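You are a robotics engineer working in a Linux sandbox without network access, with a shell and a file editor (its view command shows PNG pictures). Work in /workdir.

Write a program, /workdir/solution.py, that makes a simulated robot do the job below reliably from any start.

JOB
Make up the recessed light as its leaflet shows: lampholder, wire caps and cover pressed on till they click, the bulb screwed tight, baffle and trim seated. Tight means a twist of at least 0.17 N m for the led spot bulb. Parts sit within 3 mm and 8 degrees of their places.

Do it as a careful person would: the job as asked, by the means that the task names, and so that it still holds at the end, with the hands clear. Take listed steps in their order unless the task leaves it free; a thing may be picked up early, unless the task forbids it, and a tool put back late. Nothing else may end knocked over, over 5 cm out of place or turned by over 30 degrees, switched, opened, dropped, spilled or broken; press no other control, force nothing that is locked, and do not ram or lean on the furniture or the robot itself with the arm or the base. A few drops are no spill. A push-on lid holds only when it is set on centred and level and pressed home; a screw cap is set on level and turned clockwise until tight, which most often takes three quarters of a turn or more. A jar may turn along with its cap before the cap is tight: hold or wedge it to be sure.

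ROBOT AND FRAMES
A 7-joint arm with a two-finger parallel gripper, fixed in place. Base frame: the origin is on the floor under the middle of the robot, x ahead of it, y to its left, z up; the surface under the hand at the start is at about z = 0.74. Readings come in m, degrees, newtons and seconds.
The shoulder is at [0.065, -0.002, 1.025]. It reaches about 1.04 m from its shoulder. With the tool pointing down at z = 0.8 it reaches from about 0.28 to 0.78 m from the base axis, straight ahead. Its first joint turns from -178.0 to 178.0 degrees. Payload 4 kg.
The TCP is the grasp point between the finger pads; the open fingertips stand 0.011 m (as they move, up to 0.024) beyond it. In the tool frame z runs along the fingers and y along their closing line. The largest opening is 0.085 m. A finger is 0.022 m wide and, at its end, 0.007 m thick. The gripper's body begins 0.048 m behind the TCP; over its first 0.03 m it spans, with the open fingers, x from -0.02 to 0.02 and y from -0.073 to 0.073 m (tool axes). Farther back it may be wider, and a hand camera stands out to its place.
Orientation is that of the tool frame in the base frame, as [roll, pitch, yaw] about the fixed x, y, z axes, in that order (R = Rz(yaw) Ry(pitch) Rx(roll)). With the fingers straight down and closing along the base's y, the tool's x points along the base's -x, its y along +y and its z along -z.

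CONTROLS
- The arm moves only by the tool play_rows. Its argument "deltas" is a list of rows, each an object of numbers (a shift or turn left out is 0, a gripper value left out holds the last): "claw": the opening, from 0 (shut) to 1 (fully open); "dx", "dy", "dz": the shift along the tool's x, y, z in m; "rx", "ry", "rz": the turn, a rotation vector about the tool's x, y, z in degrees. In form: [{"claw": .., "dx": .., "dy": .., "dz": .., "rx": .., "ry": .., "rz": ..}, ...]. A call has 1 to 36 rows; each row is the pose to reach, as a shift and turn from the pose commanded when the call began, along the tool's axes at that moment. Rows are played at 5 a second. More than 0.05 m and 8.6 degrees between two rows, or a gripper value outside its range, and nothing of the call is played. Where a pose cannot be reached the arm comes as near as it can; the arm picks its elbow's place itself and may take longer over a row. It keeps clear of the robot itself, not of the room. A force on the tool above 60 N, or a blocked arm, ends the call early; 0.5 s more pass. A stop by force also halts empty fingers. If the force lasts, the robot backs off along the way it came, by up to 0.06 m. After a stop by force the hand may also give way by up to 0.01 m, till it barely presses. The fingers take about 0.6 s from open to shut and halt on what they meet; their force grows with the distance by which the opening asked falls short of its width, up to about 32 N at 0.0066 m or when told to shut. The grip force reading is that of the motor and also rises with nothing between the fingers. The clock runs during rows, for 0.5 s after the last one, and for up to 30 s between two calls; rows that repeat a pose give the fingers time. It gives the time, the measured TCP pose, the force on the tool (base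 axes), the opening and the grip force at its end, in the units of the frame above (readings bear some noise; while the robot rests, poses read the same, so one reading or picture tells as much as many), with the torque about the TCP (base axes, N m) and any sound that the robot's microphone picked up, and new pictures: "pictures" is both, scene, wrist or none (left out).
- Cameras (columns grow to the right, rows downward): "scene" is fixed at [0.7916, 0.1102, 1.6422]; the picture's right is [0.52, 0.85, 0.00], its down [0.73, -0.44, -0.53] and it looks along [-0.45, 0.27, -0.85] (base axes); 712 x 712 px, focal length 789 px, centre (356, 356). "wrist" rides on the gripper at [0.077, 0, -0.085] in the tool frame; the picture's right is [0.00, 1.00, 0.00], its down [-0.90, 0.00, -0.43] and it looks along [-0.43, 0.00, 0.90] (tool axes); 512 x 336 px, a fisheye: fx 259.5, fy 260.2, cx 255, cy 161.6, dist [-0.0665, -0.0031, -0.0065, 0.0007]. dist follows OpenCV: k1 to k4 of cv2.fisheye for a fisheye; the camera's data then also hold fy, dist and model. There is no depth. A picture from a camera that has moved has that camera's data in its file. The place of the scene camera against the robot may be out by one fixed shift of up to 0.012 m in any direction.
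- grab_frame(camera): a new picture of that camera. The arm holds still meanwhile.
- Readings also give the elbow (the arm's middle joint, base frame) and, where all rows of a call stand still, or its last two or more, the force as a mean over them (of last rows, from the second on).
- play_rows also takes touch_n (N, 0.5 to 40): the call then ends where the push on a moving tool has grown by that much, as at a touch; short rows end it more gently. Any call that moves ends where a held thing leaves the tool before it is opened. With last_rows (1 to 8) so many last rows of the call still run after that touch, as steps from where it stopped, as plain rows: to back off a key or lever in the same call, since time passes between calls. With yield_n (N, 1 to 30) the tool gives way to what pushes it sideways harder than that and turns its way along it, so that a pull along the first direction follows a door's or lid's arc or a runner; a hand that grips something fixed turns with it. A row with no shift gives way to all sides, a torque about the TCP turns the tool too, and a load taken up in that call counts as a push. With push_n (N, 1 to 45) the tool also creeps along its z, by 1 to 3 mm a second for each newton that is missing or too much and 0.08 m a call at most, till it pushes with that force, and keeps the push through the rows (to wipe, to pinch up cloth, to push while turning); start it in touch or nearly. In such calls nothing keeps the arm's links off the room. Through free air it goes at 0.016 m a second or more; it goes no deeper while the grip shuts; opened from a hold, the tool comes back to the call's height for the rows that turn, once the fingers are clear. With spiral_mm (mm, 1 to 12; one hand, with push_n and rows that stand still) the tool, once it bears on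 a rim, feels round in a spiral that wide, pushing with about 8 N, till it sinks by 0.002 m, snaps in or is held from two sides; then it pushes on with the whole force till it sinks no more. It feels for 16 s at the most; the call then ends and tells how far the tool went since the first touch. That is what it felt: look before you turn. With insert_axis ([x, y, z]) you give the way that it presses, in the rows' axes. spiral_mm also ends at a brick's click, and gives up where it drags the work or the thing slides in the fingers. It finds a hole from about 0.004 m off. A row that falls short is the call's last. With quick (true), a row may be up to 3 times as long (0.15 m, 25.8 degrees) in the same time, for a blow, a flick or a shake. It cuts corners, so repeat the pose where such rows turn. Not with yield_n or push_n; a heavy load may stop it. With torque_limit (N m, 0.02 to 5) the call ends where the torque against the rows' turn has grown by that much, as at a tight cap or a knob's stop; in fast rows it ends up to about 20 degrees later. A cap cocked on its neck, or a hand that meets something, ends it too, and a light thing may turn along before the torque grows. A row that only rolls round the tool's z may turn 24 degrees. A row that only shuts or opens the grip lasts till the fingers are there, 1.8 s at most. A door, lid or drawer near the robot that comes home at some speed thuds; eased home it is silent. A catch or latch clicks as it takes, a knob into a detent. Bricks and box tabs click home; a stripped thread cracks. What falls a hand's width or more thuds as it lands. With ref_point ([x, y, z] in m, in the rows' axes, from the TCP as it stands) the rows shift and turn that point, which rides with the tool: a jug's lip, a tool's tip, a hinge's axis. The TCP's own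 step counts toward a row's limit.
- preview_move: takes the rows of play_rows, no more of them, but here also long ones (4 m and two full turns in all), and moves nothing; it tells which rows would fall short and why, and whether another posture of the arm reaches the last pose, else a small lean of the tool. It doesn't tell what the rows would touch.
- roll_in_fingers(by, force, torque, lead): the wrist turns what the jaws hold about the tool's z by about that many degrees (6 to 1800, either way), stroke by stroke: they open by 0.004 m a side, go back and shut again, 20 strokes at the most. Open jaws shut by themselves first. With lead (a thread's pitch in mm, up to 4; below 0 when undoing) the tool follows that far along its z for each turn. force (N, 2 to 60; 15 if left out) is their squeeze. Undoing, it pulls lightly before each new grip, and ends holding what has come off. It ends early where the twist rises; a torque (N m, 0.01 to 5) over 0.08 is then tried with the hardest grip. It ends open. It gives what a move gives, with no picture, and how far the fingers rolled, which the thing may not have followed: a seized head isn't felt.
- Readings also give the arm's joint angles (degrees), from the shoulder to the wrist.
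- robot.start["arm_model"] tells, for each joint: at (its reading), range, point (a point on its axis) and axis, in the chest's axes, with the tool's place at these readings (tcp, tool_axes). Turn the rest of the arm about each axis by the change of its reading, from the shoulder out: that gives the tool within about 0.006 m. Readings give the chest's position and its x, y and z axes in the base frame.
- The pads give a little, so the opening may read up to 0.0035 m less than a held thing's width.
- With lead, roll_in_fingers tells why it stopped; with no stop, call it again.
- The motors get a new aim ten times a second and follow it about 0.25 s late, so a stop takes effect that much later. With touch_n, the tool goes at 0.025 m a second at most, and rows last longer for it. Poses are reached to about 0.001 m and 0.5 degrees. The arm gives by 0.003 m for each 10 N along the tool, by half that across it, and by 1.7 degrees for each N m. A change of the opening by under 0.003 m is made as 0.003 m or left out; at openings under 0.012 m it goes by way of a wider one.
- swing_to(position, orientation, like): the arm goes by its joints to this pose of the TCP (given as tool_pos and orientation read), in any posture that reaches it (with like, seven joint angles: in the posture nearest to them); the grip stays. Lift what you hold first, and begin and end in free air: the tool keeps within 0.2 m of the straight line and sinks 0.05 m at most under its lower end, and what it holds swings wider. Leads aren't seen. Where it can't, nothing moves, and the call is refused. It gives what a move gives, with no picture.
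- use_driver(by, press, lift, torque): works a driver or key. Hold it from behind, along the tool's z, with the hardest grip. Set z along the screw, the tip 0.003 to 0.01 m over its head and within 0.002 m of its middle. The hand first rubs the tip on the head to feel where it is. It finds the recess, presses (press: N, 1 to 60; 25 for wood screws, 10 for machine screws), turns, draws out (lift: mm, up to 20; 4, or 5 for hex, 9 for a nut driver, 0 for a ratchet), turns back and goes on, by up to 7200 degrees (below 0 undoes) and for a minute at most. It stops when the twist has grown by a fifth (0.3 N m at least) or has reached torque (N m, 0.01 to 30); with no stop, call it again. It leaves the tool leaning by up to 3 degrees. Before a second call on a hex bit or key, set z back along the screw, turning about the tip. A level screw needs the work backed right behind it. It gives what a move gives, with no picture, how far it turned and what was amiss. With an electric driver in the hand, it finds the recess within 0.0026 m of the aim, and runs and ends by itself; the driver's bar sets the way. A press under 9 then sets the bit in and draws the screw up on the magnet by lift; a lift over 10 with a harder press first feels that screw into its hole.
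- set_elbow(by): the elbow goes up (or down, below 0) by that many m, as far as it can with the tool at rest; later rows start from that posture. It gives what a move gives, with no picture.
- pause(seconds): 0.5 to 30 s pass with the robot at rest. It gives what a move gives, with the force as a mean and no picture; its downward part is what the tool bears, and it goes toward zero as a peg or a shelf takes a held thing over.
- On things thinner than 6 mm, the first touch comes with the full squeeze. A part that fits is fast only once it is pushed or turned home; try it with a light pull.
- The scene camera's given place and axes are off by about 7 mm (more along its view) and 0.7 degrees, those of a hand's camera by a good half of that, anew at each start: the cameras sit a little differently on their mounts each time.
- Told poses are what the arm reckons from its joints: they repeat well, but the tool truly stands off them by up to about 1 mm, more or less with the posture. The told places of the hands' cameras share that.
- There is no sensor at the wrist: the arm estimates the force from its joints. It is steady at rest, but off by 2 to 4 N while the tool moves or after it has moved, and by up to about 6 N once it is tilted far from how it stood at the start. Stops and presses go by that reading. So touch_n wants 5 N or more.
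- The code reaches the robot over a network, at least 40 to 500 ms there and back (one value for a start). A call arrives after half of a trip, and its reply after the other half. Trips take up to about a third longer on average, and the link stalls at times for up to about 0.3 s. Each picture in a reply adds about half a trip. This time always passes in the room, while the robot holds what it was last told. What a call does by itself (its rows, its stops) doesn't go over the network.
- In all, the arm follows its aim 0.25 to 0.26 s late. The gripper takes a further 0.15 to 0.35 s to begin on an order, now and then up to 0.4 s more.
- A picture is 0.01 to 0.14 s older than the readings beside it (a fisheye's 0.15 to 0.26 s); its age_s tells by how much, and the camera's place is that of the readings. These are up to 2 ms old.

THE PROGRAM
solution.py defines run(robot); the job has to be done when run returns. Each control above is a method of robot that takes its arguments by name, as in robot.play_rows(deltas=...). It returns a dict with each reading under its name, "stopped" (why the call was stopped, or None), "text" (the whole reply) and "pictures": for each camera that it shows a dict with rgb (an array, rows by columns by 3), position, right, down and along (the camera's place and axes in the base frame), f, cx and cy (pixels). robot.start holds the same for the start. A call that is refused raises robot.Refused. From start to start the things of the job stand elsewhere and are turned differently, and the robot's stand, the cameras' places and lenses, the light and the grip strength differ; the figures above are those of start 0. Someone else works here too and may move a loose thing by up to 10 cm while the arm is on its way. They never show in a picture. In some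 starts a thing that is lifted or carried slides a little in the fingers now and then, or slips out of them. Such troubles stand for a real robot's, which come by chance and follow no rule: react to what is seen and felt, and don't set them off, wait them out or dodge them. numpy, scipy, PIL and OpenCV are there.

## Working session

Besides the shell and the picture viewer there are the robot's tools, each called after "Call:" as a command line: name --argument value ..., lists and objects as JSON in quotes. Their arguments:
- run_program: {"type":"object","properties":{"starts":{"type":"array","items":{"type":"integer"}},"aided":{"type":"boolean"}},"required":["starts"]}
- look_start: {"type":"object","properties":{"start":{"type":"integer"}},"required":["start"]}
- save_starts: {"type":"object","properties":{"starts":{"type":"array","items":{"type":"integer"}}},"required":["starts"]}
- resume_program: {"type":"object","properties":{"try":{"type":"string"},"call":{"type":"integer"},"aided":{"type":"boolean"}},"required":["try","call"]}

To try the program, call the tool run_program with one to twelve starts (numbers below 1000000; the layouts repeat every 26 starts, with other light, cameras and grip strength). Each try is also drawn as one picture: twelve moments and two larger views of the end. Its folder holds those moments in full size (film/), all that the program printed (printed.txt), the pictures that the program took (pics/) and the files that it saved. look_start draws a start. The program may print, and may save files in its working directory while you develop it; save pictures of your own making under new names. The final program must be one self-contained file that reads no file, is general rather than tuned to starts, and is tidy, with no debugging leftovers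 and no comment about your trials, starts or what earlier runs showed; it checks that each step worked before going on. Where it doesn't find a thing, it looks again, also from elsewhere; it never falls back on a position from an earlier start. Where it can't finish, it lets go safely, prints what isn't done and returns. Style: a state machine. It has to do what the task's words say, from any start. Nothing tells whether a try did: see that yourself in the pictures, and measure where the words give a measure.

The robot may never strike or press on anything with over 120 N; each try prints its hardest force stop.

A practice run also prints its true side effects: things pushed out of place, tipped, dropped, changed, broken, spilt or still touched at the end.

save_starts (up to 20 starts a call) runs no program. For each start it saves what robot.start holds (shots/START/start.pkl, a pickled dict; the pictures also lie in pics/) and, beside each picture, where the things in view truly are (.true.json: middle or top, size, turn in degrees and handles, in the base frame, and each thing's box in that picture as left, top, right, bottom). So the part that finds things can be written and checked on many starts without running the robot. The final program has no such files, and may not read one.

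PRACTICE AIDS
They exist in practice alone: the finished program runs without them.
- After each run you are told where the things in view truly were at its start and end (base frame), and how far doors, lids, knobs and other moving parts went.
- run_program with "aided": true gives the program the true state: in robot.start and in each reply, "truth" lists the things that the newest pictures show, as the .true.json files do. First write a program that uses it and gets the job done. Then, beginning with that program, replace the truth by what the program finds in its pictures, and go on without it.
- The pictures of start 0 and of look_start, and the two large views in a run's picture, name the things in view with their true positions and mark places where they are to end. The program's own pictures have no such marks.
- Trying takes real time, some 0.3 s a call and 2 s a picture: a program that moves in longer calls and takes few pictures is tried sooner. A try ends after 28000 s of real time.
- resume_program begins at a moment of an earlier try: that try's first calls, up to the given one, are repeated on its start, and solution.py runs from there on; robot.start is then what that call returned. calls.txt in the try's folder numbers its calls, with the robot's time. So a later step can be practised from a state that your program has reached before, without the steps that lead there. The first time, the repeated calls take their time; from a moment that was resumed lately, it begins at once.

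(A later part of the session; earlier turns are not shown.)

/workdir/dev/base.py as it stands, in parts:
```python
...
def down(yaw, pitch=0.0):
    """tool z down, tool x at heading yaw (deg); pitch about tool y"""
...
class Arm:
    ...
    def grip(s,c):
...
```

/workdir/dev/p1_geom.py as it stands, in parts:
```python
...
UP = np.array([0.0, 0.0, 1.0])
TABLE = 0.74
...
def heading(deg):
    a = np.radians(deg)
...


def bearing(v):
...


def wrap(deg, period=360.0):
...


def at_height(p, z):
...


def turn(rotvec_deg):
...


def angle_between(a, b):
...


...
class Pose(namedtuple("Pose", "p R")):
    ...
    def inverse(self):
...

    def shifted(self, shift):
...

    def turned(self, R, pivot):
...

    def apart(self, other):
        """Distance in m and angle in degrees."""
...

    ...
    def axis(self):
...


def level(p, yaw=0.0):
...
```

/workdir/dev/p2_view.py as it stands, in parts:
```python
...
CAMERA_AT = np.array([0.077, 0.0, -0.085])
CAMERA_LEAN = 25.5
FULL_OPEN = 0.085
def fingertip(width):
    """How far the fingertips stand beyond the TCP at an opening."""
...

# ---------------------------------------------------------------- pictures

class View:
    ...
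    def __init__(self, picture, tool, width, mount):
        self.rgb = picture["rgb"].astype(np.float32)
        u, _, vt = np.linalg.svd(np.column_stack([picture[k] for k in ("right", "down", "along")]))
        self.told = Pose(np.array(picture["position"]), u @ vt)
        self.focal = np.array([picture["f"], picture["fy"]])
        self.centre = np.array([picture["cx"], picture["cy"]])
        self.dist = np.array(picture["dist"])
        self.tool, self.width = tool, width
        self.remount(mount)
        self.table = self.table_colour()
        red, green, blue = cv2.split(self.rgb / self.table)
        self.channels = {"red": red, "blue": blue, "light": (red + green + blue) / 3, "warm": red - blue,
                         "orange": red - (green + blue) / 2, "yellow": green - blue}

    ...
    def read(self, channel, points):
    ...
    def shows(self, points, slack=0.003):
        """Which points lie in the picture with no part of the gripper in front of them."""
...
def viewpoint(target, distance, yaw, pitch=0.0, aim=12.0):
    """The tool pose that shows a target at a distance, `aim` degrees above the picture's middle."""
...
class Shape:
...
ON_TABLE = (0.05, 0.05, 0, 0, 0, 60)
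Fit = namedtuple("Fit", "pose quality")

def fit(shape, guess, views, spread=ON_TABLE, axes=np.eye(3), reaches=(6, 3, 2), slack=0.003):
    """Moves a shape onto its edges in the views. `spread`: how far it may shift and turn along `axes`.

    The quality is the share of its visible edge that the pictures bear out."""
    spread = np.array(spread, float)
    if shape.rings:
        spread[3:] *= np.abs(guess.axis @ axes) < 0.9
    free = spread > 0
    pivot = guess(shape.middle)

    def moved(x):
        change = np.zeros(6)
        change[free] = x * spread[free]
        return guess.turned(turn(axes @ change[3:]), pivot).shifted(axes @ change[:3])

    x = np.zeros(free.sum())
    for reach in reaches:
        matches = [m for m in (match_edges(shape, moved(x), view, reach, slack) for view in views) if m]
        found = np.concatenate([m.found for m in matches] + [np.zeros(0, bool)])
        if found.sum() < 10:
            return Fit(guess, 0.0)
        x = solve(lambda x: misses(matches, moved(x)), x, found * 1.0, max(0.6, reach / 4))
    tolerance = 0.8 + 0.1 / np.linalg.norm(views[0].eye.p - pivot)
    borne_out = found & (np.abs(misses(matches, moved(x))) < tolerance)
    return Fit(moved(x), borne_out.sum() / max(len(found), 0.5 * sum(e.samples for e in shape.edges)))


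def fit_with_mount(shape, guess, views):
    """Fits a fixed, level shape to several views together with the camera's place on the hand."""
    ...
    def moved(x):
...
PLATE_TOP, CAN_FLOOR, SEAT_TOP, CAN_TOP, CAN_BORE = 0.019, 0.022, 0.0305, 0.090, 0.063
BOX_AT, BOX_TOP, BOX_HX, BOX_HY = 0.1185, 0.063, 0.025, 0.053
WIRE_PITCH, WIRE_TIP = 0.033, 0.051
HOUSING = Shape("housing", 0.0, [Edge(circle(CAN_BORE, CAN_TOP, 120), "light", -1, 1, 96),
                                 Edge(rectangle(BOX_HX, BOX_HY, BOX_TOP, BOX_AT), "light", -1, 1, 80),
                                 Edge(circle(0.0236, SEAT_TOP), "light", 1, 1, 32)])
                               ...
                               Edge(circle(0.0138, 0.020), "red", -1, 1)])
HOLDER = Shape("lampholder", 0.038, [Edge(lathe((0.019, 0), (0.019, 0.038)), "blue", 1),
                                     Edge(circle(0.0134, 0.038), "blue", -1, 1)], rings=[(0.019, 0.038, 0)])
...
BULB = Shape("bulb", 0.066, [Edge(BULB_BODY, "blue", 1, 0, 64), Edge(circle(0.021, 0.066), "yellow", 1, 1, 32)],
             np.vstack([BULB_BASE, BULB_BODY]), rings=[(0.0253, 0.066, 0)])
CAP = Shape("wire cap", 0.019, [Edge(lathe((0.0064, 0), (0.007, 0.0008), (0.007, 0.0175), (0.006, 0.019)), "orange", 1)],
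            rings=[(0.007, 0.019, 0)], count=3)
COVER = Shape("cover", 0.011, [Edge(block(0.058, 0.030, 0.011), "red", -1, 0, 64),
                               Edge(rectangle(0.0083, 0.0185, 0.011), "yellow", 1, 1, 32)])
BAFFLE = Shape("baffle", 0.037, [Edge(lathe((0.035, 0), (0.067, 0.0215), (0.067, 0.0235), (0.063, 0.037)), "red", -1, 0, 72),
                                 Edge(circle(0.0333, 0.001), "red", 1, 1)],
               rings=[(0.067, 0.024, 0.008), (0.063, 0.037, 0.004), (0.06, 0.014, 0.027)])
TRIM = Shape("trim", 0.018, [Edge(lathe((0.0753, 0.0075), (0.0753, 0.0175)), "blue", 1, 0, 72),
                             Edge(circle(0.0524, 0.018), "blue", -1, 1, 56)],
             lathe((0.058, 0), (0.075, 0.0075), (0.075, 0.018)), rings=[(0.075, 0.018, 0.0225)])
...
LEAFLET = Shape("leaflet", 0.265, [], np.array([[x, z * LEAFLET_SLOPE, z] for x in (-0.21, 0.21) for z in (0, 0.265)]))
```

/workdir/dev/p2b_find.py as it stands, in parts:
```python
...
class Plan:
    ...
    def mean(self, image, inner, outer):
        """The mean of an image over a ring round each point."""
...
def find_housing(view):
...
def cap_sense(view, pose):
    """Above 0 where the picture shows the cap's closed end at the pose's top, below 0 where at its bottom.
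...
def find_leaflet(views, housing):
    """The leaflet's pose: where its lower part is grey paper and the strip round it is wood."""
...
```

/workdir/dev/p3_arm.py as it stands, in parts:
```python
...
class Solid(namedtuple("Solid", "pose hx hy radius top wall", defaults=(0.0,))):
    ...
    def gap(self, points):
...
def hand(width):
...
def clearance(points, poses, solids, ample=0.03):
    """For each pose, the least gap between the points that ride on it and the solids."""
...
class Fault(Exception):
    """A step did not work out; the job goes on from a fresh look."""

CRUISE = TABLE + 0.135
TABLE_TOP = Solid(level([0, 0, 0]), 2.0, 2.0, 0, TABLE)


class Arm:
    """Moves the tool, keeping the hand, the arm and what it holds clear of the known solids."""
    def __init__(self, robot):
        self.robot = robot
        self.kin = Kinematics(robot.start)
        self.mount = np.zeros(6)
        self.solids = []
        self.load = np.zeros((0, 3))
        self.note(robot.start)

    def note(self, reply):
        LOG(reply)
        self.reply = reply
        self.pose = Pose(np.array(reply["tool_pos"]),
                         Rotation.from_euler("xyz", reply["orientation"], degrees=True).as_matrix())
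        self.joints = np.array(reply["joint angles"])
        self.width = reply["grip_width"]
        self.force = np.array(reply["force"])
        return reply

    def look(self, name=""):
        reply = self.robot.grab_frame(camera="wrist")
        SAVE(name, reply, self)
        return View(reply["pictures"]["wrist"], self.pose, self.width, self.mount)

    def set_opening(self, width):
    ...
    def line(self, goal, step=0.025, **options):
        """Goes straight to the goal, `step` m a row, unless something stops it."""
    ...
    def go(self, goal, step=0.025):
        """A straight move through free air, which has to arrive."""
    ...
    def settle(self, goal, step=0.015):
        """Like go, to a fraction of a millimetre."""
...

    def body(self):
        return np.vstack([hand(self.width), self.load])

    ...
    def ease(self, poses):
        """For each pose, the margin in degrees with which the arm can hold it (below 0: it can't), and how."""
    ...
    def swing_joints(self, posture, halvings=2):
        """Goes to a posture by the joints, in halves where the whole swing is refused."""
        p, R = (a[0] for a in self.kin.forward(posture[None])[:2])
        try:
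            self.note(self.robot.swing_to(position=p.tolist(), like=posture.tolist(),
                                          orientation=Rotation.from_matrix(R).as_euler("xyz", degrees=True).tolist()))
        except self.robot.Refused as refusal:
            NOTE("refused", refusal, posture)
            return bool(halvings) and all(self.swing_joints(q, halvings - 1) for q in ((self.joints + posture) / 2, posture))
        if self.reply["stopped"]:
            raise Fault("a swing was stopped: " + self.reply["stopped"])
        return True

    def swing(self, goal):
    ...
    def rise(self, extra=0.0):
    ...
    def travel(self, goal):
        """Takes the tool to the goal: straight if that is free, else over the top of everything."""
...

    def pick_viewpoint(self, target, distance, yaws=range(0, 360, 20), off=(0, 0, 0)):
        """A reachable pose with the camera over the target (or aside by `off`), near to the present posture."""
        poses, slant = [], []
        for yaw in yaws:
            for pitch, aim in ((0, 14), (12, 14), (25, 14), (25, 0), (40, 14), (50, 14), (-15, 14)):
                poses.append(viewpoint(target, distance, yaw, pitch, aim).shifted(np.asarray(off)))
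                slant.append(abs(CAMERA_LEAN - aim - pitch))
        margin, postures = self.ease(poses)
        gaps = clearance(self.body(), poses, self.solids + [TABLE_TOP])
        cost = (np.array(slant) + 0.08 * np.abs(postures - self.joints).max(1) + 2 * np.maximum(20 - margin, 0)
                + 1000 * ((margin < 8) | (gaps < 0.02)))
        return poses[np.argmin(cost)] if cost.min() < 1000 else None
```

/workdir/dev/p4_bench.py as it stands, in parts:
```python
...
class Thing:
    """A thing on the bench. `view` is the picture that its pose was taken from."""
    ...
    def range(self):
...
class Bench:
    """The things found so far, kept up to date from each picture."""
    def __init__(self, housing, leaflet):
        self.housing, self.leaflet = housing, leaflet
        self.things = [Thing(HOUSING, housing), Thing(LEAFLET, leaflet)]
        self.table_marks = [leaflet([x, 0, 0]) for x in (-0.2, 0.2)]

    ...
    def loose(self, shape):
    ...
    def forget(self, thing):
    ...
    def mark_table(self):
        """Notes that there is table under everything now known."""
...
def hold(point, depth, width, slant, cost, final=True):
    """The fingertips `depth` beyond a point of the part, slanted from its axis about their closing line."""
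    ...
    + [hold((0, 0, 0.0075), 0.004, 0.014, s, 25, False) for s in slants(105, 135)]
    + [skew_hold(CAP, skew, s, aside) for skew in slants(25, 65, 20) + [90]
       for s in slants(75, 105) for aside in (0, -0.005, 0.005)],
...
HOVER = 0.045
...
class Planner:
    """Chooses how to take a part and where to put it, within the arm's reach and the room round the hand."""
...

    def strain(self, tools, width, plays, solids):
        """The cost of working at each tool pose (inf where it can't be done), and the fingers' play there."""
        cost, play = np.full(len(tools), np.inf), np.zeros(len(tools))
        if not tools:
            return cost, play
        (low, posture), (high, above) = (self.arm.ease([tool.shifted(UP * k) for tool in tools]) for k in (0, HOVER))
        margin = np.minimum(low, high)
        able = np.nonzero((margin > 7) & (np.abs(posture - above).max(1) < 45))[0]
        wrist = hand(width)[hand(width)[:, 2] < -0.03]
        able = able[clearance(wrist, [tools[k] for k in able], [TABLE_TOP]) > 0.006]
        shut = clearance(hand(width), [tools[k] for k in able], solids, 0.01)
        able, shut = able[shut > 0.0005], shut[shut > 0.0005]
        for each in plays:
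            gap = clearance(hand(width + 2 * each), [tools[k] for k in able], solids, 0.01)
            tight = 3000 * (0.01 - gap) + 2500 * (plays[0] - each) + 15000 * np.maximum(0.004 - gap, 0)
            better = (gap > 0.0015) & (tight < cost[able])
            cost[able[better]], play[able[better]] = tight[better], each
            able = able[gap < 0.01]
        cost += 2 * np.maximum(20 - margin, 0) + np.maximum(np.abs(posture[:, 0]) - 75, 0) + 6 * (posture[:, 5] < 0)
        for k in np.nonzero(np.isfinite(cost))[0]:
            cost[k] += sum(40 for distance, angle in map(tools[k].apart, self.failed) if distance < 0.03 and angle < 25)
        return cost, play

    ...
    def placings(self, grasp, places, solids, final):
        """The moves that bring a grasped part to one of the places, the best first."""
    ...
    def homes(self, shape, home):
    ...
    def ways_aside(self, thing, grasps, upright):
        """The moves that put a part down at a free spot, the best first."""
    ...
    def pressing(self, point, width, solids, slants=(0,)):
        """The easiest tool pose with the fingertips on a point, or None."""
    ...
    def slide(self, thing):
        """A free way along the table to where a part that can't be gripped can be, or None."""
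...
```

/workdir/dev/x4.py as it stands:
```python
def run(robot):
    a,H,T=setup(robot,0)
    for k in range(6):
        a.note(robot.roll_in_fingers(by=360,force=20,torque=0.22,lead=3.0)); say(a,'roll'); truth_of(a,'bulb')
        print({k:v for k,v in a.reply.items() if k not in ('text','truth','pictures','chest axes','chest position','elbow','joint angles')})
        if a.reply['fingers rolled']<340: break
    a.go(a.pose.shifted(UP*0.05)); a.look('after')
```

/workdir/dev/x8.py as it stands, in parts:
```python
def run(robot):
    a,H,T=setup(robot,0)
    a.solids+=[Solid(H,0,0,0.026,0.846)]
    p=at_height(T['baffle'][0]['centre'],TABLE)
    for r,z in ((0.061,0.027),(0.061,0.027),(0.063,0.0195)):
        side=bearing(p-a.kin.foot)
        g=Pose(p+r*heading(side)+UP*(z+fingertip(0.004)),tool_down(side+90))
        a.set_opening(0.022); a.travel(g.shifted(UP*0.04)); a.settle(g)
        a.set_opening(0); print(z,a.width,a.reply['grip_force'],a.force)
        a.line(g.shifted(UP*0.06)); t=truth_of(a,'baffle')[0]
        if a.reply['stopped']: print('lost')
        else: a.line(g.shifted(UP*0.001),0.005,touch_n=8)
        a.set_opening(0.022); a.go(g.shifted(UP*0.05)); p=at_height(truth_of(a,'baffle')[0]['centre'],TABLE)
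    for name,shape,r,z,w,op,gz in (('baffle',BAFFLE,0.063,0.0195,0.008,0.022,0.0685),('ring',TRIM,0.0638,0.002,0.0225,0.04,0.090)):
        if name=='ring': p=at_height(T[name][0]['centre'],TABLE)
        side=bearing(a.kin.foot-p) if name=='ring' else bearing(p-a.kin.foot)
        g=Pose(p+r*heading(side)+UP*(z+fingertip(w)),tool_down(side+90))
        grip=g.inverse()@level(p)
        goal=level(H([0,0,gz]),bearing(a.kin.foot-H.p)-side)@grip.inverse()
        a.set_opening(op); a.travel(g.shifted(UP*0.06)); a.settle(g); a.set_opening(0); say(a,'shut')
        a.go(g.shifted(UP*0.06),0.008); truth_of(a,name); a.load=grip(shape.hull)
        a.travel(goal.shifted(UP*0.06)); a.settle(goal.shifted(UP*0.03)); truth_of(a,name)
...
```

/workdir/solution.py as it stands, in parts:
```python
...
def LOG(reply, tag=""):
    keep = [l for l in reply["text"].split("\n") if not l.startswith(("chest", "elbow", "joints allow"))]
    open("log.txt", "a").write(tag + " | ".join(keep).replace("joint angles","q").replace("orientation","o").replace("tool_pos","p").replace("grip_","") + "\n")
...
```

```bash
cd /workdir; sed -i 's/slants(25, 65, 20) + \[90\]/slants(25, 65, 20) + [90, -90]/' dev/p4_bench.py
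python3 - <<'E'
s=open('dev/p2_view.py').read()
s=s.replace("""def fit(shape, guess, views, spread=ON_TABLE, axes=np.eye(3), reaches=(6, 3, 2), slack=0.003):
    \"\"\"Moves a shape onto its edges in the views. `spread`: how far it may shift and turn along `axes`.
""","""def fit(shape, guess, views, spread=ON_TABLE, frame=None, reaches=(6, 3, 2), slack=0.003):
    \"\"\"Moves a shape onto its edges in the views. `spread`: how far it may shift and turn in `frame`.
""")
s=s.replace("""    spread = np.array(spread, float)
    if shape.rings:""","""    spread = np.array(spread, float)
    pivot, axes = level(guess(shape.middle)) if frame is None else frame
    if shape.rings:""")
s=s.replace("""    free = spread > 0
    pivot = guess(shape.middle)
""","""    free = spread > 0
""")
open('dev/p2_view.py','w').write(s)

s=open('dev/p3_arm.py').read()
old=s[s.index("    def pick_viewpoint("):]
new='''    def pick_viewpoint(self, target, distance, yaws=range(0, 360, 20), along=-UP, past=()):
        """A pose near the present posture that shows a target, about `along` a direction and `past` solids."""
        poses = [viewpoint(target, distance, yaw, pitch, aim) for yaw in yaws
                 for pitch, aim in ((0, 14), (12, 14), (25, 14), (25, 0), (40, 14), (55, 14), (-15, 14), (-30, 14))]
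        eyes = np.array([pose(CAMERA_AT) for pose in poses])
        margin, postures = self.ease(poses)
        gaps = clearance(self.body(), poses, self.solids + [TABLE_TOP])
        cost = (np.array([angle_between(target - eye, along) for eye in eyes]) + 2 * np.maximum(20 - margin, 0)
                + 0.08 * np.abs(postures - self.joints).max(1) + 1000 * ((margin < 8) | (gaps < 0.02)))
        rays = target + np.linspace(0.1, 1, 40)[:, None, None] * (eyes - target)
        for solid in past:
            cost += 8000 * np.maximum(0.008 - solid.gap(rays).min(0), 0)
        return poses[np.argmin(cost)] if cost.min() < 1000 else None
'''
s=s.replace(old,new)
s=s.replace('''        self.load = np.zeros((0, 3))
        self.note(robot.start)

    def note(self, reply):
        LOG(reply)
        self.reply = reply
''','''        self.load = NOTHING
        self.clicks = 0
        self.note(robot.start)

    def note(self, reply):
        LOG(reply)  # DBG
        self.reply = reply
        self.clicks += "snap" in reply["text"]
''')
s=s.replace('''    def look(self, name=""):
        reply = self.robot.grab_frame(camera="wrist")
        SAVE(name, reply, self)
''','''    def look(self):
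        reply = self.robot.grab_frame(camera="wrist")
        SAVE(reply, self)  # DBG
''')
s=s.replace('''NOTE("refused", refusal, posture)''','''NOTE("refused", posture)  # DBG''').replace("except self.robot.Refused as refusal:","except self.robot.Refused:")
s=s.replace("CRUISE = TABLE + 0.135\n","CRUISE = TABLE + 0.135\nNOTHING = np.zeros((0, 3))\n")
s=s.replace('''    def body(self):''','''    def lower(self, goal, step=0.002, touch=6.0):
        """Goes toward the goal until something is in the way; gives the distance that is left."""
        for _ in range(4):
            before = self.pose.apart(goal)[0]
            stopped = self.line(goal, step, touch_n=touch)["stopped"]
            left = self.pose.apart(goal)[0]
            if stopped and "force" not in stopped:
                raise Fault("a move was stopped: " + stopped)
            if not stopped or before - left < 0.001 or left < 0.002:
                break
        return left

    def push(self, force, rows=6, **options):
        """Pushes straight down with a force."""
        return self.note(self.robot.play_rows(deltas=[{}] * rows, push_n=force,
                                              insert_axis=(-UP @ self.pose.R).tolist(), **options))

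    def body(self):''')
open('dev/p3_arm.py','w').write(s)
E
cat > dev/dbg.py <<'E'


import pickle as _pk
_n = [0]; _state = ["", ""]
def LOG(reply, tag=""):
    keep = [l for l in reply["text"].split("\n") if not l.startswith(("chest", "elbow", "joints allow", "mean force", "grip_force"))]
    open("log.txt", "a").write(tag + " | ".join(keep).replace("joint angles","q").replace("orientation","o").replace("tool_pos","p").replace("grip_","").replace("the force on the tool changed by as much as was asked","TOUCH").split("; the commanded")[0].replace(", "," ") + "\n")
def _fmt(a):
    with np.printoptions(precision=4, suppress=True, linewidth=200):
        return " ".join(("%.4f" % x if isinstance(x, float) else str(x)) for x in a)
def NOTE(*a):
    open("log.txt", "a").write("## " + _fmt(a) + "\n")
def TELL(*a):
    NOTE("!!", *a); print("%s/%s t%.0f:" % (_state[1], _state[0], _job[0].arm.reply["t"]), _fmt(a)[:150])
_job = [None]; _truth = [None]
def TRACE(state, job):
    _job[0] = job
    _state[:] = state, job.steps[0].shape.name.split()[-1] if job.steps else "end"
    open("log.txt", "a").write("==== %s %s\n" % (_state[1], state))
def SAVE(reply, arm):
    _n[0] += 1
    pic = list(reply["pictures"].values())[0]
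    f = f"v{_n[0]:03d}_{_state[1]}_{_state[0]}.pkl"
    NOTE("pic", f); job = _job[0]; _truth[0] = reply.get("truth")
    tup = lambda P: None if P is None else (P.p, P.R)
    _pk.dump(dict(pic=pic, p=arm.pose.p, R=arm.pose.R, mount=arm.mount.copy(), width=arm.width, truth=reply.get("truth"), t=arm.reply["t"],
                  H=tup(job.bench.housing) if job.bench else None, grip=tup(job.grip), thing=tup(job.thing.pose) if job.thing else None,
                  things=[(x.shape.name, x.pose.p, x.pose.R, x.fixed) for x in job.bench.things] if job.bench else []), open(f, "wb"))
_KEY = {'lampholder': 'lampholder', 'bulb': 'bulb', 'wire cap': 'cap', 'cover': 'cover', 'baffle': 'baffle', 'trim': 'ring'}
def TRUE(shape, pose):
    T = [t for t in _truth[0] or [] if _KEY[shape.name] in t["name"]]
    if not T: return "no truth"
    t = min(T, key=lambda t: np.linalg.norm(pose(shape.middle) - t["centre"]))
    return "true-est %s tilt %s/%.1f dyaw %.0f" % (((t["centre"] - pose(shape.middle)) * 1000).round(1), t["tilt"], angle_between(pose.axis, UP),
        wrap(t["yaw"] - bearing(pose.axis if abs(pose.axis[2]) < 0.9 else pose.R[:, 0])))
E
cat > dev/p5_job.py <<'E'


# ---------------------------------------------------------------- the job

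# A step of the leaflet: the part's place in the housing's frame, how far over it the part is lined up,
# and the state that makes it fast there.
Step = namedtuple("Step", "shape home hover finish")
STEPS = [Step(HOLDER, level([0, 0, CAN_FLOOR]), 0.016, "press"),
         Step(BULB, level([0, 0, 0.049]), 0.020, "screw"),
         Step(CAP, level([BOX_AT, -WIRE_PITCH, 0.0405]), 0.017, "press"),
         Step(CAP, level([BOX_AT, WIRE_PITCH, 0.0405]), 0.017, "press"),
         Step(CAP, level([BOX_AT, 0, 0.0405]), 0.017, "press"),
         Step(COVER, level([BOX_AT, 0, 0.0535], 90), 0.016, "press"),
         Step(BAFFLE, level([0, 0, 0.0675]), 0.030, "seat"),
         Step(TRIM, level([0, 0, 0.097]), 0.018, "seat")]
BULB_TIGHT_AT, BULB_PITCH_MM, BULB_TWIST = 0.039, 3.6, 0.25
IN_HAND = (0.004, 0.0007, 0.004, 2, 6, 2)
MOST_FAULTS, MOST_PICKS = 10, 10


class Job:
    """The state machine. Each state is a method that gives the name of the next one."""

    def __init__(self, robot):
        self.robot, self.arm = robot, Arm(robot)
        self.steps = list(STEPS)
        self.bench = self.planner = self.views = None
        self.thing = self.move = self.grip = None
        self.faults = self.picks = self.clicks = 0
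        self.trouble = ""

    def run(self):
        state = "survey"
        while state:
            TRACE(state, self)  # DBG
            try:
                state = getattr(self, state)()
            except (Fault, self.robot.Refused) as fault:
                TELL("FAULT", fault)  # DBG
                self.trouble = str(fault)
                self.faults += 1
                if self.faults > MOST_FAULTS + 3:
                    return self.report()
                state = "recover" if self.faults <= MOST_FAULTS else "give_up"

    # ---- helpers

    @property
    def shape(self):
        return self.steps[0].shape

    @property
    def home(self):
        return self.bench.housing @ self.steps[0].home

    def update_solids(self):
        self.arm.solids = self.bench.solids(self.thing if self.grip else None)
        self.arm.load = self.grip(self.shape.hull) if self.grip else NOTHING

    def observe(self):
        view = self.arm.look()
        self.bench.observe(view)
        self.update_solids()
        return view

    def go_and_look(self, target, distance, **options):
        """Takes the camera to a view of the target, from farther off where it can't come so near."""
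        for more in (0.0, 0.03, 0.07, 0.13):
            pose = self.arm.pick_viewpoint(target, distance + more, **options)
            if pose:
                self.arm.travel(pose)
                return self.observe() if self.bench else self.arm.look()
        return None

    def holding(self):
        return self.grip is not None and self.arm.width > 0.5 * self.move.grasp.hold.width

    def check_grip(self):
        """Sees how the part lies in the fingers now; gives how far its lower end has moved."""
        arm, before = self.arm, self.grip
        if not self.holding():
            raise Fault("the part slipped out of the fingers")
        between_pads = arm.pose @ level([0, 0, fingertip(arm.width) - 0.006])
        found = fit(self.shape, arm.pose @ self.grip, [arm.look()], IN_HAND, between_pads, (8, 5, 3, 2), 0.001)
        if found.quality > 0.6:
            self.grip = arm.pose.inverse() @ found.pose
            self.update_solids()
        NOTE("grip q", found.quality, "moved", ((arm.pose.inverse() @ found.pose).p - before.p) * 1000, float(found.pose.apart(arm.pose @ before)[1]), TRUE(self.shape, arm.pose @ self.grip))  # DBG
        return self.grip.apart(before)[0]

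    def tool_for(self, place):
        return place @ self.grip.inverse()

    def line_up(self, place):
        """Brings the held part to a place in free air, making up for any slide in the fingers."""
        for _ in range(3):
            if self.arm.lower(self.tool_for(place), 0.005, 8) > 0.004:
                raise Fault("the hand met something on the way down")
            self.arm.settle(self.tool_for(place))
            if self.check_grip() < 0.001:
                break
        self.arm.settle(self.tool_for(place))

    def height_over(self, place):
        return (self.arm.pose @ self.grip).p[2] - place.p[2]

    def let_go(self, place, play):
        """Opens the fingers off the part, which stays at the place, and lifts the hand clear of it."""
        self.arm.set_opening(self.arm.width + 2 * play)
        self.thing.pose, self.thing.view, self.grip = place, None, None
        self.update_solids()
        self.arm.go(self.arm.pose.shifted(UP * HOVER), 0.01)

    def fingers_on(self, point, width, slants=(0,)):
        """Sets the fingertips on the part at a point; gives how much higher they met it."""
        tool = self.planner.pressing(point, width, self.bench.solids(self.thing), slants)
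        if tool is None:
            raise Fault("the fingers can't get at the " + self.shape.name)
        self.arm.travel(tool.shifted(UP * 0.03))
        self.arm.set_opening(width)
        self.arm.settle(tool.shifted(UP * 0.018))
        self.arm.line(tool.shifted(-UP * 0.004), 0.002, touch_n=6)
        self.arm.push(8, 4)
        return tool

    # ---- finding the way about

    def survey(self):
        """Sweeps the hand's camera over the bench, which the scene camera points at, until the housing shows."""
        arm, scene = self.arm, self.robot.start["pictures"]["scene"]
        eye, along = np.array(scene["position"]), np.array(scene["along"])
        middle = bearing(eye + along * (TABLE - eye[2]) / along[2] - arm.kin.foot)
        self.views, housing = [], Fit(None, 0.0)
        for offs, radius in (((-39, -13, 13), 0.5), ((-52, -26, 0, 26), 0.58), ((-78, -65, 39), 0.5)):
            sides = [middle + off for off in offs]
            for side in sides if bearing(arm.pose.p - arm.kin.foot) < np.mean(sides) else sides[::-1]:
                target = arm.kin.foot + radius * heading(side) + TABLE * UP
                if arm.swing(viewpoint(target, 0.46, side, CAMERA_LEAN, 0)):
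                    self.views.append(arm.look())
                    housing = max([housing] + find_housing(self.views[-1]), key=lambda found: found.quality)
            if housing.quality > 0.5:
                self.bench = Bench(housing.pose, find_leaflet(self.views, housing.pose))
                return "calibrate"
        raise Fault("the housing was not found")

    def calibrate(self):
        """Views the housing from four sides, to fix its place and the camera's place on the hand."""
        arm, housing = self.arm, self.bench.housing
        arm.solids = self.bench.solids()
        self.bench = None
        side = bearing(housing.p - arm.kin.foot)
        for off, target, distance in ((-135, (0.05, 0, 0.07), 0.23), (-45, (0.1, 0, 0.06), 0.19),
                                      (45, (0.02, 0, 0.08), 0.2), (135, (0.06, 0, 0.06), 0.23)):
            view = self.go_and_look(housing(target), distance, yaws=[side + off + k for k in (-20, 0, 20)])
            self.views += [view] if view else []
        found, mount = fit_with_mount(HOUSING, housing, self.views)
        NOTE("housing", found.pose.p, bearing(found.pose.R[:, 0]), found.quality, mount)  # DBG
        if found.quality < 0.55:
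            raise Fault("the housing could not be measured")
        arm.mount = mount
        self.bench = Bench(found.pose, find_leaflet(self.views[:-4], found.pose))
        self.planner = Planner(arm, self.bench)
        for view in self.views:
            self.bench.observe(view)
        self.bench.mark_table()
        self.update_solids()
        self.faults = 0
        return "locate"

    def search(self):
        """Looks for the step's part: where it was last, then all over the bench, then aslant."""
        self.arm.set_opening(FULL_OPEN)
        grid = [self.bench.housing([x, y, 0.02]) for y, order in ((-0.14, 1), (0.1, -1))
                for x in (-0.25, -0.08, 0.09, 0.26, 0.4)[::order]]
        last = [at_height(self.thing.middle, TABLE + 0.02)] if self.thing else []
        for target in last + grid:
            self.go_and_look(target, 0.28)
            if self.bench.loose(self.shape):
                return "locate"
        raise Fault("the " + self.shape.name + " was not found")

    def locate(self):
        """Takes a close look at the part that is to go in next."""
        parts = self.bench.loose(self.shape)
        if not parts:
            return "search"
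        if self.thing not in parts:
            self.thing = min(parts, key=lambda part: self.planner.snags(part) + np.linalg.norm(part.middle - self.arm.pose.p))
        thing = self.thing
        self.arm.set_opening(FULL_OPEN)
        view = self.go_and_look(thing.middle, 0.15 if self.shape is CAP else 0.2, past=self.bench.solids(thing))
        if thing.view is not view or thing not in self.bench.things:
            TELL("not where it was")  # DBG
            self.bench.forget(thing)
            self.update_solids()
            return "locate"
        NOTE("located", thing.pose.p, thing.quality, TRUE(self.shape, thing.pose))  # DBG
        return "tell_ends" if self.shape is CAP else "plan"

    def tell_ends(self):
        """Finds out which end of a cap is the closed one."""
        thing, pose = self.thing, self.thing.pose
        sense = cap_sense(thing.view, pose)
        NOTE("sense", float(sense), TRUE(CAP, pose))  # DBG
        for end in (1, -1):
            if abs(pose.axis[2]) > 0.5:
                break
            slant = self.arm.pick_viewpoint(thing.middle, 0.15, along=-UP - end * pose.axis, past=self.bench.solids(thing))
            if slant:
                self.arm.travel(slant)
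                view = self.arm.look()
                found = fit(CAP, pose, [view])
                sense += cap_sense(view, found.pose) * (found.quality > 0.6)
                NOTE("sense", float(cap_sense(view, found.pose)), found.quality, TRUE(CAP, pose))  # DBG
        if sense < 0:
            thing.pose = pose.turned(turn(pose.R[:, 1] * 180), thing.middle)
        return "plan"

    # ---- moving a part

    def plan(self):
        self.move = self.planner.plan(self.thing, self.thing.pose, self.home)
        if self.move:
            NOTE("move", self.move.final, float(self.move.cost), float(self.move.grasp.cost), "tool", self.move.grasp.tool.p, self.move.grasp.tool.axis, "w", self.move.grasp.hold.width, float(self.move.grasp.play), float(self.move.play), "to", self.move.place.p, self.move.place.axis)  # DBG
            return "pick"
        if self.shape is COVER:
            return "drag"
        raise Fault("there is no way to take the " + self.shape.name)

    def drag(self):
        """Slides a part that can't be gripped to where it can, with the fingertips on its top."""
        shift = self.planner.slide(self.thing)
        self.picks += 1
        if shift is None or self.picks > MOST_PICKS:
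            raise Fault("there is no way to take the " + self.shape.name)
        self.fingers_on(self.thing.pose(UP * self.shape.height), 0.0, range(0, 46, 15))
        self.arm.line(self.arm.pose.shifted(shift), 0.005, push_n=8, insert_axis=(-UP @ self.arm.pose.R).tolist())
        self.thing.pose = self.thing.pose.shifted(shift)
        self.update_solids()
        self.arm.go(self.arm.pose.shifted(UP * HOVER))
        return "locate"

    def pick(self):
        arm, thing, grasp = self.arm, self.thing, self.move.grasp
        self.picks += 1
        if self.picks > MOST_PICKS:
            raise Fault("the " + self.shape.name + " was taken up too often")
        arm.travel(grasp.tool.shifted(UP * HOVER))
        view = arm.look()
        found = fit(self.shape, thing.pose, [view], (0.002, 0.002, 0, 0, 0, 3))
        NOTE("pre q", found.quality, (found.pose.p - thing.pose.p) * 1000, TRUE(self.shape, found.pose))  # DBG
        if found.quality < 0.4 or found.pose.apart(thing.pose)[0] > 0.004:
            self.planner.failed.append(grasp.tool)
            TELL("moved?", found.quality)  # DBG
            return "locate"
        arm.set_opening(grasp.hold.width + 2 * grasp.play)
        arm.settle(grasp.tool.shifted(UP * HOVER))
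        if arm.lower(grasp.tool, 0.005, 8) > 0.003:
            self.planner.failed.append(grasp.tool)
            raise Fault("the fingers met something beside the " + self.shape.name)
        arm.set_opening(0.0)
        self.grip, self.clicks = grasp.grip, arm.clicks
        self.update_solids()
        if not self.holding() or arm.width > grasp.hold.width + 0.004:
            self.planner.failed.append(grasp.tool)
            self.let_go(thing.pose, grasp.play)
            raise Fault("the fingers did not take the " + self.shape.name)
        self.check_grip()  # DBG
        arm.go(arm.pose.shifted(UP * HOVER), 0.01)
        self.check_grip()
        return "carry"

    def carry(self):
        """Takes the part over its place, turned as the hand can best put it down."""
        move = self.move
        grasp, solids = move.grasp._replace(grip=self.grip), self.bench.solids(self.thing)
        places = self.planner.homes(self.shape, self.home) if move.final else []
        moves = (self.planner.placings(grasp, [move.place], solids, move.final)
                 or self.planner.placings(grasp, places, solids, True))
        if not moves:
            raise Fault("the " + self.shape.name + " has turned too far in the fingers")
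        self.move = moves[0]
        self.arm.travel(self.tool_for(self.move.place).shifted(UP * HOVER))
        self.check_grip()
        return "insert" if move.final else "set_down"

    def set_down(self):
        place = self.move.place
        self.line_up(place.shifted(UP * 0.012))
        self.arm.line(self.tool_for(place).shifted(-UP * 0.004), 0.0015, touch_n=6)
        if self.height_over(place) > 0.002:
            self.arm.push(6, 4)
        NOTE("landed", self.height_over(place) * 1000)  # DBG
        self.let_go(place, self.move.play)
        return "locate"

    def insert(self):
        """Lowers the part into its place, feeling round for the opening where it lands too high."""
        arm, place, step = self.arm, self.move.place, self.steps[0]
        for _ in range(2):
            self.line_up(place.shifted(UP * step.hover))
            arm.line(self.tool_for(place).shifted(-UP * 0.004), 0.0015, touch_n=6)
            NOTE("landed", self.height_over(place) * 1000)  # DBG
            arm.push(14 if step.finish == "press" else 6)
            NOTE("pushed", self.height_over(place) * 1000)  # DBG
            self.check_grip()  # DBG
            if self.height_over(place) > 0.003:
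                TELL("spiral", self.height_over(place) * 1000)  # DBG
                arm.push(12, spiral_mm=4)
                NOTE("spiralled", self.height_over(place) * 1000)  # DBG
            if not self.holding():
                raise Fault("the part slipped out of the fingers")
            if self.height_over(place) <= 0.003:
                self.let_go(place, self.move.play)
                return step.finish
            arm.go(arm.pose.shifted(UP * 0.015), 0.005)
        raise Fault("the " + self.shape.name + " would not go in")

    # ---- making a part fast

    def press(self):
        """Presses on the part's top, harder and harder, until it clicks."""
        arm = self.arm
        tool = self.fingers_on(self.home(UP * self.shape.height), 0.026 if self.shape is HOLDER else 0.0)
        proud = arm.pose.p[2] - tool.p[2]
        NOTE("proud", proud * 1000, arm.clicks - self.clicks)  # DBG
        for force in (20, 32, 45) if -0.003 < proud < 0.005 else ():
            if arm.clicks == self.clicks:
                arm.push(force, 10)
                NOTE("pressed", force, (arm.pose.p[2] - tool.p[2]) * 1000, arm.clicks - self.clicks)  # DBG
        proud = arm.pose.p[2] - tool.p[2]
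        arm.go(tool.shifted(UP * HOVER), 0.01)
        if arm.clicks == self.clicks or abs(proud) > 0.0025:
            raise Fault("the " + self.shape.name + " did not click home")
        return "advance"

    def screw(self):
        """Takes the bulb from above and turns it in until the twist rises at once on a new try."""
        arm = self.arm
        tool = self.planner.pressing(self.home(UP * (BULB.height - 0.017)), 0.05, self.bench.solids(self.thing))
        if tool is None:
            raise Fault("the fingers can't get at the bulb")
        arm.travel(tool.shifted(UP * HOVER))
        arm.set_opening(0.068)
        found = fit(BULB, self.home, [arm.look()], (0.004, 0.004, 0.004, 0, 0, 0))
        NOTE("bulb", found.quality, (found.pose.p - self.home.p) * 1000, TRUE(BULB, found.pose))  # DBG
        if arm.lower(tool, 0.005, 8) > 0.003:
            raise Fault("the fingers met the bulb's top")
        for _ in range(5):
            reply = arm.note(self.robot.roll_in_fingers(by=1300, force=20, torque=BULB_TWIST, lead=BULB_PITCH_MM))
            if "twist" in (reply["stopped"] or "") and reply["fingers rolled"] < 45:
                break
        else:
            raise Fault("the bulb did not come tight")
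        arm.go(arm.pose.shifted(UP * HOVER), 0.01)
        self.thing.pose = self.bench.housing @ level(UP * BULB_TIGHT_AT)
        tool = self.fingers_on(self.thing.pose(UP * BULB.height), 0.0)
        proud = arm.pose.p[2] - tool.p[2]
        NOTE("proud", proud * 1000)  # DBG
        arm.go(tool.shifted(UP * HOVER), 0.01)
        if abs(proud) > 0.003:
            raise Fault("the bulb is not all the way in")
        return "advance"

    def seat(self):
        """Checks from two sides that the ring lies level in its place."""
        self.arm.set_opening(FULL_OPEN)
        side = bearing(self.home.p - self.arm.kin.foot)
        views = [self.go_and_look(self.thing.middle, 0.2, along=heading(side + off) - 1.5 * UP) for off in (-45, 45)]
        found = fit(self.shape, self.home, [view for view in views if view], (0.005, 0.005, 0.005, 4, 4, 0))
        NOTE("seat", found.quality, (found.pose.p - self.home.p) * 1000, TRUE(self.shape, found.pose))  # DBG
        return "advance"

    def advance(self):
        self.thing.fixed = True
        self.steps.pop(0)
        self.thing, self.faults, self.picks = None, 0, 0
        self.planner.failed.clear()
        return "locate" if self.steps else "retreat"

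    # ---- trouble and the end

    def recover(self):
        """Frees the hand, puts aside what it still holds and takes the step up again."""
        if self.planner is None:
            self.bench = None
            self.arm.rise(0.1)
            return "survey"
        if not self.steps:
            return "retreat"
        if self.holding():
            self.arm.rise()
            self.check_grip()
            grasp = self.move.grasp._replace(grip=self.grip)
            moves = self.planner.ways_aside(self.thing, [grasp], True) or self.planner.ways_aside(self.thing, [grasp], False)
            self.move = moves[0] if moves else self.move._replace(place=self.thing.pose, final=False)
            return "carry"
        if self.grip:
            self.thing.pose, self.grip = self.arm.pose @ self.grip, None
            self.bench.forget(self.thing)
            self.update_solids()
        self.arm.rise()
        return "locate"

    def give_up(self):
        """Sets down what the hand still holds where it was taken from."""
        if self.holding():
            tool = self.tool_for(self.thing.pose)
            self.arm.travel(tool.shifted(UP * HOVER))
            self.arm.lower(tool.shifted(-UP * 0.004))
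            self.let_go(self.thing.pose, 0.004)
        return "retreat"

    def retreat(self):
        self.arm.rise(0.06)
        return "report"

    def report(self):
        if self.steps:
            print("Not done:", ", ".join(step.shape.name for step in self.steps), "-", self.trouble)
        else:
            print("The light is made up.")


def run(robot):
    Job(robot).run()
E
python3 - <<'E'
s=open('/workdir/dev/p4_bench.py').read()
s=s.replace('''    def strain(self''','''    def snags(self, thing):
        """How often taking a part has gone wrong where it lies now."""
        return sum(np.linalg.norm(tool.p - thing.middle) < 0.04 for tool in self.failed)

    def strain(self''')
s=s.replace('''        self.things = [Thing(HOUSING, housing), Thing(LEAFLET, leaflet)]''','''        self.things = [Thing(HOUSING, housing), Thing(LEAFLET, leaflet)]''')
open('/workdir/dev/p4_bench.py','w').write(s)
E
cat > dev/mk.sh <<'E'
cd /workdir; cat dev/p1_geom.py dev/p2_view.py dev/p2b_find.py dev/p3_arm.py dev/p4_bench.py dev/dbg.py dev/p5_job.py "$@" > solution.py; python3 -c "import ast;ast.parse(open('solution.py').read())"
E
sh dev/mk.sh; python3 -m pyflakes solution.py 2>&1 | head
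```

```text
python3.13: No module named pyflakes
```

Call:
run_program --starts '[0]' --aided true

```text
start 0: the program ran to its end; ended at 819 s after 551 calls; force stops 0; side effects: none; picture: runs/020_start0/film.png
truly, at the start (base frame, m): light baffle middle [0.198, 0.374, 0.758], turned -52.0 degrees; light trim ring middle [0.145, 0.576, 0.749], turned -8.0 degrees; porcelain lampholder middle [0.341, 0.632, 0.759], turned -124.0 degrees; led spot bulb middle [0.597, 0.422, 0.76], turned 10.0 degrees; push-on wire cap middle [0.544, 0.486, 0.747], turned -115.0 degrees; push-on wire cap middle [0.489, 0.387, 0.747], turned 100.0 degrees; push-on wire cap middle [0.632, 0.329, 0.747], turned 121.0 degrees; splice cover middle [0.633, 0.527, 0.745], turned -171.0 degrees
truly, at the end (base frame, m): light baffle middle [0.198, 0.374, 0.758], turned -52.0 degrees; light trim ring middle [0.145, 0.576, 0.749], turned -8.0 degrees; porcelain lampholder middle [0.36, 0.52, 0.781], turned 165.0 degrees; led spot bulb middle [0.597, 0.422, 0.76], turned 10.0 degrees; push-on wire cap middle [0.544, 0.486, 0.747], turned -115.0 degrees; push-on wire cap middle [0.489, 0.387, 0.747], turned 100.0 degrees; push-on wire cap middle [0.632, 0.329, 0.747], turned 121.0 degrees; splice cover middle [0.633, 0.527, 0.745], turned -171.0 degrees; recessed light leaflet middle [0.3, 0.816, 0.873], turned -2.0 degrees
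lampholder/press t102: FAULT a move was stopped: stopped in row 2: the held thing left the tool; the commanded pose is now the measured one
lampholder/locate t106: not where it was
lampholder/locate t124: not where it was
lampholder/locate t142: not where it was
lampholder/locate t159: not where it was
lampholder/locate t176: not where it was
lampholder/locate t194: not where it was
lampholder/locate t211: not where it was
lampholder/locate t228: not where it was
lampholder/locate t246: not where it was
lampholder/locate t264: not where it was
lampholder/locate t281: not where it was
lampholder/locate t299: not where it was
lampholder/locate t316: not where it was
lampholder/locate t333: not where it was
lampholder/locate t350: not where it was
lampholder/locate t368: not where it was
lampholder/locate t385: not where it was
lampholder/locate t402: not where it was
lampholder/locate t419: not where it was
lampholder/locate t436: not where it was
lampholder/locate t453: not where it was
lampholder/locate t470: not where it was
lampholder/search t506: FAULT the lampholder was not found
lampholder/search t542: FAULT the lampholder was not found
lampholder/search t576: FAULT the lampholder was not found
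lampholder/search t610: FAULT the lampholder was not found
lampholder/search t646: FAULT the lampholder was not found
lampholder/search t679: FAULT the lampholder was not found
lampholder/search t713: FAULT the lampholder was not found
lampholder/search t749: FAULT the lampholder was not found
lampholder/search t783: FAULT the lampholder was not found
lampholder/search t818: FAULT the lampholder was not found
Not done: lampholder, bulb, wire cap, wire cap, wire cap, cover, baffle, trim - the lampholder was not found
```

```bash
cd /workdir; grep -n "holder" runs/020_start0/log.txt | head -3; sed -n '/==== lampholder locate/,/==== lampholder recover/p' runs/020_start0/log.txt | head -75 | sed 's/| torque: \[[^]]*\]//; s/| q: \[[^]]*\]//' | cut -c1-220
```

```text
2:==== lampholder survey
4:## pic v001_lampholder_survey.pkl
6:## pic v002_lampholder_survey.pkl
==== lampholder locate
t: 38.3 | p: [0.4529 0.5291 0.94] | o: [179.8 -0.3 175.3] | force: [-0.6 1.0 1.1]  | width: 0.0851 
t: 40.7 | p: [0.3861 0.5936 0.8591] | o: [180.0 -11.8 140.1] | force: [0.4 0.2 1.3]  | width: 0.0851 
## pic v008_lampholder_locate.pkl
## located [0.3412 0.6317 0.74  ] 1.0000 true-est [-0.2  0.3  0. ] tilt 0/0.0 dyaw -124
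==== lampholder plan
## move True 8.7500 0.0000 tool [0.3412 0.6317 0.7828] [ 0.  0. -1.] w 0.0380 0.0080 0.0050 to [0.3598 0.5204 0.762 ] [0. 0. 1.]
==== lampholder pick
t: 42.6 | p: [0.3867 0.5934 0.889] | o: [179.9 -11.8 140.2] | force: [0.5 1.1 2.5]  | width: 0.0851 
t: 47.0 | p: [0.3416 0.6309 0.8857] | o: [-179.9 -0.2 75.2] | force: [-0.9 0.0 1.6]  | width: 0.0851 
t: 48.4 | p: [0.3411 0.6321 0.8279] | o: [-179.9 -0.1 74.7] | force: [-1.0 0.7 4.3]  | width: 0.0851 
## pic v009_lampholder_pick.pkl
## pre q 0.7708 [0.0669 1.1205 0.    ] true-est [-0.2 -0.8  0. ] tilt 0/0.0 dyaw -124
t: 49.9 | p: [0.3409 0.6326 0.8281] | o: [179.8 0.2 74.6] | force: [-1.1 1.0 1.6]  | width: 0.0543 
t: 50.9 | p: [0.3415 0.6311 0.8281] | o: [-179.7 0.0 75.2] | force: [-2.4 0.7 0.5]  | width: 0.0543 
t: 52.0 | p: [0.3409 0.6326 0.8272] | o: [179.8 0.2 75.2] | force: [-1.9 0.7 1.5]  | width: 0.0539 
t: 53.0 | p: [0.3412 0.6308 0.8282] | o: [179.7 -0.3 74.7] | force: [0.2 3.1 0.7]  | width: 0.0543 
t: 55.8 | p: [0.3406 0.632 0.7823] | o: [-179.7 0.0 75.2] | force: [-0.9 -0.3 2.7]  | width: 0.0539 
t: 58.0 | p: [0.3407 0.6321 0.7825] | o: [-179.7 0.0 75.2] | force: [-0.7 -0.8 2.9]  | width: 0.0372 
## pic v010_lampholder_pick.pkl
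## grip q 0.8684 moved [-1.4639 -0.028   1.6835] 2.0028 true-est [-0.1  0.6  2. ] tilt 0/1.9 dyaw 162
t: 60.0 | p: [0.3408 0.6324 0.8284] | o: [-179.7 -0.1 75.2] | force: [-1.3 1.2 -0.3]  | width: 0.0372 
## pic v011_lampholder_pick.pkl
## grip q 0.8312 moved [-0.1365 -0.1811  0.721 ] 0.0896 true-est [0.  0.3 2.8] tilt 0/1.9 dyaw 162
==== lampholder carry
t: 62.0 | p: [0.3412 0.6322 0.9201] | o: [-179.7 -0.1 75.2] | force: [-0.8 1.6 0.4]  | width: 0.0372 
t: 66.3 | p: [0.36 0.5196 0.9208] | o: [-179.2 -1.8 0.2] | force: [0.1 1.4 -0.8]  | width: 0.0367 
t: 67.8 | p: [0.3597 0.5189 0.8516] | o: [-179.1 -1.8 -0.3] | force: [-2.4 2.0 1.7]  | width: 0.0367 
## pic v012_lampholder_carry.pkl
## grip q 0.8861 moved [0.5475 0.0377 2.3245] 1.3497 true-est [ 0.2 -0.6  1.9] tilt 3/1.3 dyaw 164
==== lampholder insert
t: 70.0 | p: [0.3608 0.5202 0.8256] | o: [-179.9 -0.8 -0.3] | force: [0.3 1.7 1.4]  | width: 0.0367 
t: 71.1 | p: [0.3598 0.5209 0.8254] | o: [-179.9 -0.8 0.2] | force: [-0.8 0.9 1.3]  | width: 0.0367 
t: 72.1 | p: [0.3605 0.5202 0.8258] | o: [-179.9 -0.8 0.2] | force: [-1.4 0.9 1.0]  | width: 0.0367 
## pic v013_lampholder_insert.pkl
## grip q 0.8608 moved [-0.2146 -0.1889  0.3063] 0.1035 true-est [ 1.1 -0.6  2. ] tilt 2/0.1 dyaw 165
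t: 73.3 | p: [0.3601 0.5192 0.8256] | o: [-179.9 -0.8 -0.3] | force: [-0.5 0.6 0.8]  | width: 0.0367 
t: 74.4 | p: [0.3607 0.5204 0.8261] | o: [-179.9 -0.7 -0.3] | force: [-0.1 0.6 1.1]  | width: 0.0367 
t: 75.4 | p: [0.3608 0.5205 0.8261] | o: [-179.9 -0.8 0.2] | force: [-0.1 0.5 1.1]  | width: 0.0367 
t: 78.7 | p: [0.3599 0.5199 0.8095] | o: [-179.9 -0.7 0.2] | force: [-2.9 2.1 1.9]  | width: 0.0367  | stopped in row 13: TOUCH
## landed -0.3465
t: 80.5 | p: [0.3602 0.5205 0.8088] | o: [180.0 -0.3 0.2] | force: [-3.8 -0.4 13.9]  | width: 0.0367 
## pushed -1.0413
## pic v014_lampholder_insert.pkl
## grip q 0.8101 moved [-0.6721  0.4842 -0.1929] 1.3271 true-est [ 0.9 -0.5  1.9] tilt 1/1.7 dyaw 165
t: 82.2 | p: [0.3608 0.5209 0.8086] | o: [180.0 -0.2 0.2] | force: [-0.5 0.4 1.9]  | width: 0.0473 
t: 84.0 | p: [0.3601 0.5194 0.8467] | o: [180.0 -0.2 0.2] | force: [-1.4 0.1 0.8]  | width: 0.0473 
t: 85.0 | p: [0.3609 0.521 0.8524] | o: [179.9 -0.2 0.2] | force: [-1.0 1.7 2.3]  | width: 0.0473 
==== lampholder press
t: 86.1 | p: [0.3599 0.5202 0.8548] | o: [180.0 -0.2 -0.3] | force: [-1.2 -0.1 -0.3]  | width: 0.0473 
t: 87.5 | p: [0.3602 0.5201 0.8546] | o: [180.0 -0.2 -0.3] | force: [-1.0 0.2 -0.3]  | width: 0.026 
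t: 88.5 | p: [0.3594 0.52 0.8424] | o: [179.9 -0.2 0.2] | force: [-1.2 1.6 1.1]  | width: 0.026 
t: 89.6 | p: [0.3602 0.5211 0.8419] | o: [-179.8 0.2 0.2] | force: [-2.7 0.4 1.0]  | width: 0.026 
t: 90.6 | p: [0.3596 0.5202 0.8433] | o: [180.0 -0.2 -0.3] | force: [-0.7 1.3 0.9]  | width: 0.026 
t: 93.5 | p: [0.3593 0.5208 0.8251] | o: [180.0 -0.2 -0.3] | force: [-2.0 0.0 2.1]  | width: 0.026  | stopped in row 11: TOUCH
t: 94.9 | p: [0.3596 0.5213 0.825] | o: [179.7 0.0 0.2] | force: [-3.0 -0.4 8.9]  | width: 0.026 
## proud 0.7333 0
t: 97.6 | p: [0.3599 0.5217 0.825] | o: [179.8 0.0 0.2] | force: [-4.9 -2.6 19.2]  | width: 0.0268 
## pressed 20 0.7333 0
t: 100.8 | p: [0.3595 0.524 0.8234] | o: [-179.9 -0.2 0.3] | force: [-6.9 -2.7 30.1]  | width: 0.0284  | heard: snap
## pressed 32 -0.8667 1
t: 101.9 | p: [0.3599 0.5233 0.824] | o: [-179.9 0.0 -0.1] | force: [-2.0 0.3 1.2]  | width: 0.026  | stopped in row 2: the held thing left the tool
## !! FAULT a move was stopped: stopped in row 2: the held thing left the tool; the commanded pose is now the measured one
==== lampholder recover
==== lampholder locate
t: 105.0 | p: [0.3594 0.5239 0.8994] | o: [-179.9 0.0 -0.1] | force: [0.1 0.6 2.1]  | width: 0.0851 
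t: 106.5 | p: [0.3004 0.5201 0.8823] | o: [179.9 -12.0 0.2] | force: [-1.4 0.3 0.8]  | width: 0.0851 
## pic v015_lampholder_locate.pkl
## !! not where it was
==== lampholder locate
==== lampholder search
t: 107.8 | p: [0.3007 0.52 0.882] | o: [179.9 -12.0 0.2] | force: [-1.2 0.5 0.3]  | width: 0.0851 
t: 109.3 | p: [0.3004 0.5205 0.9414] | o: [-179.8 -12.1 -0.3] | force: [-1.1 0.9 0.5]  | width: 0.0851 
## pic v016_lampholder_search.pkl
t: 113.9 | p: [0.0495 0.3796 0.9402] | o: [179.9 -12.0 0.2] | force: [-1.1 2.1 -0.2]  | width: 0.0851 
```

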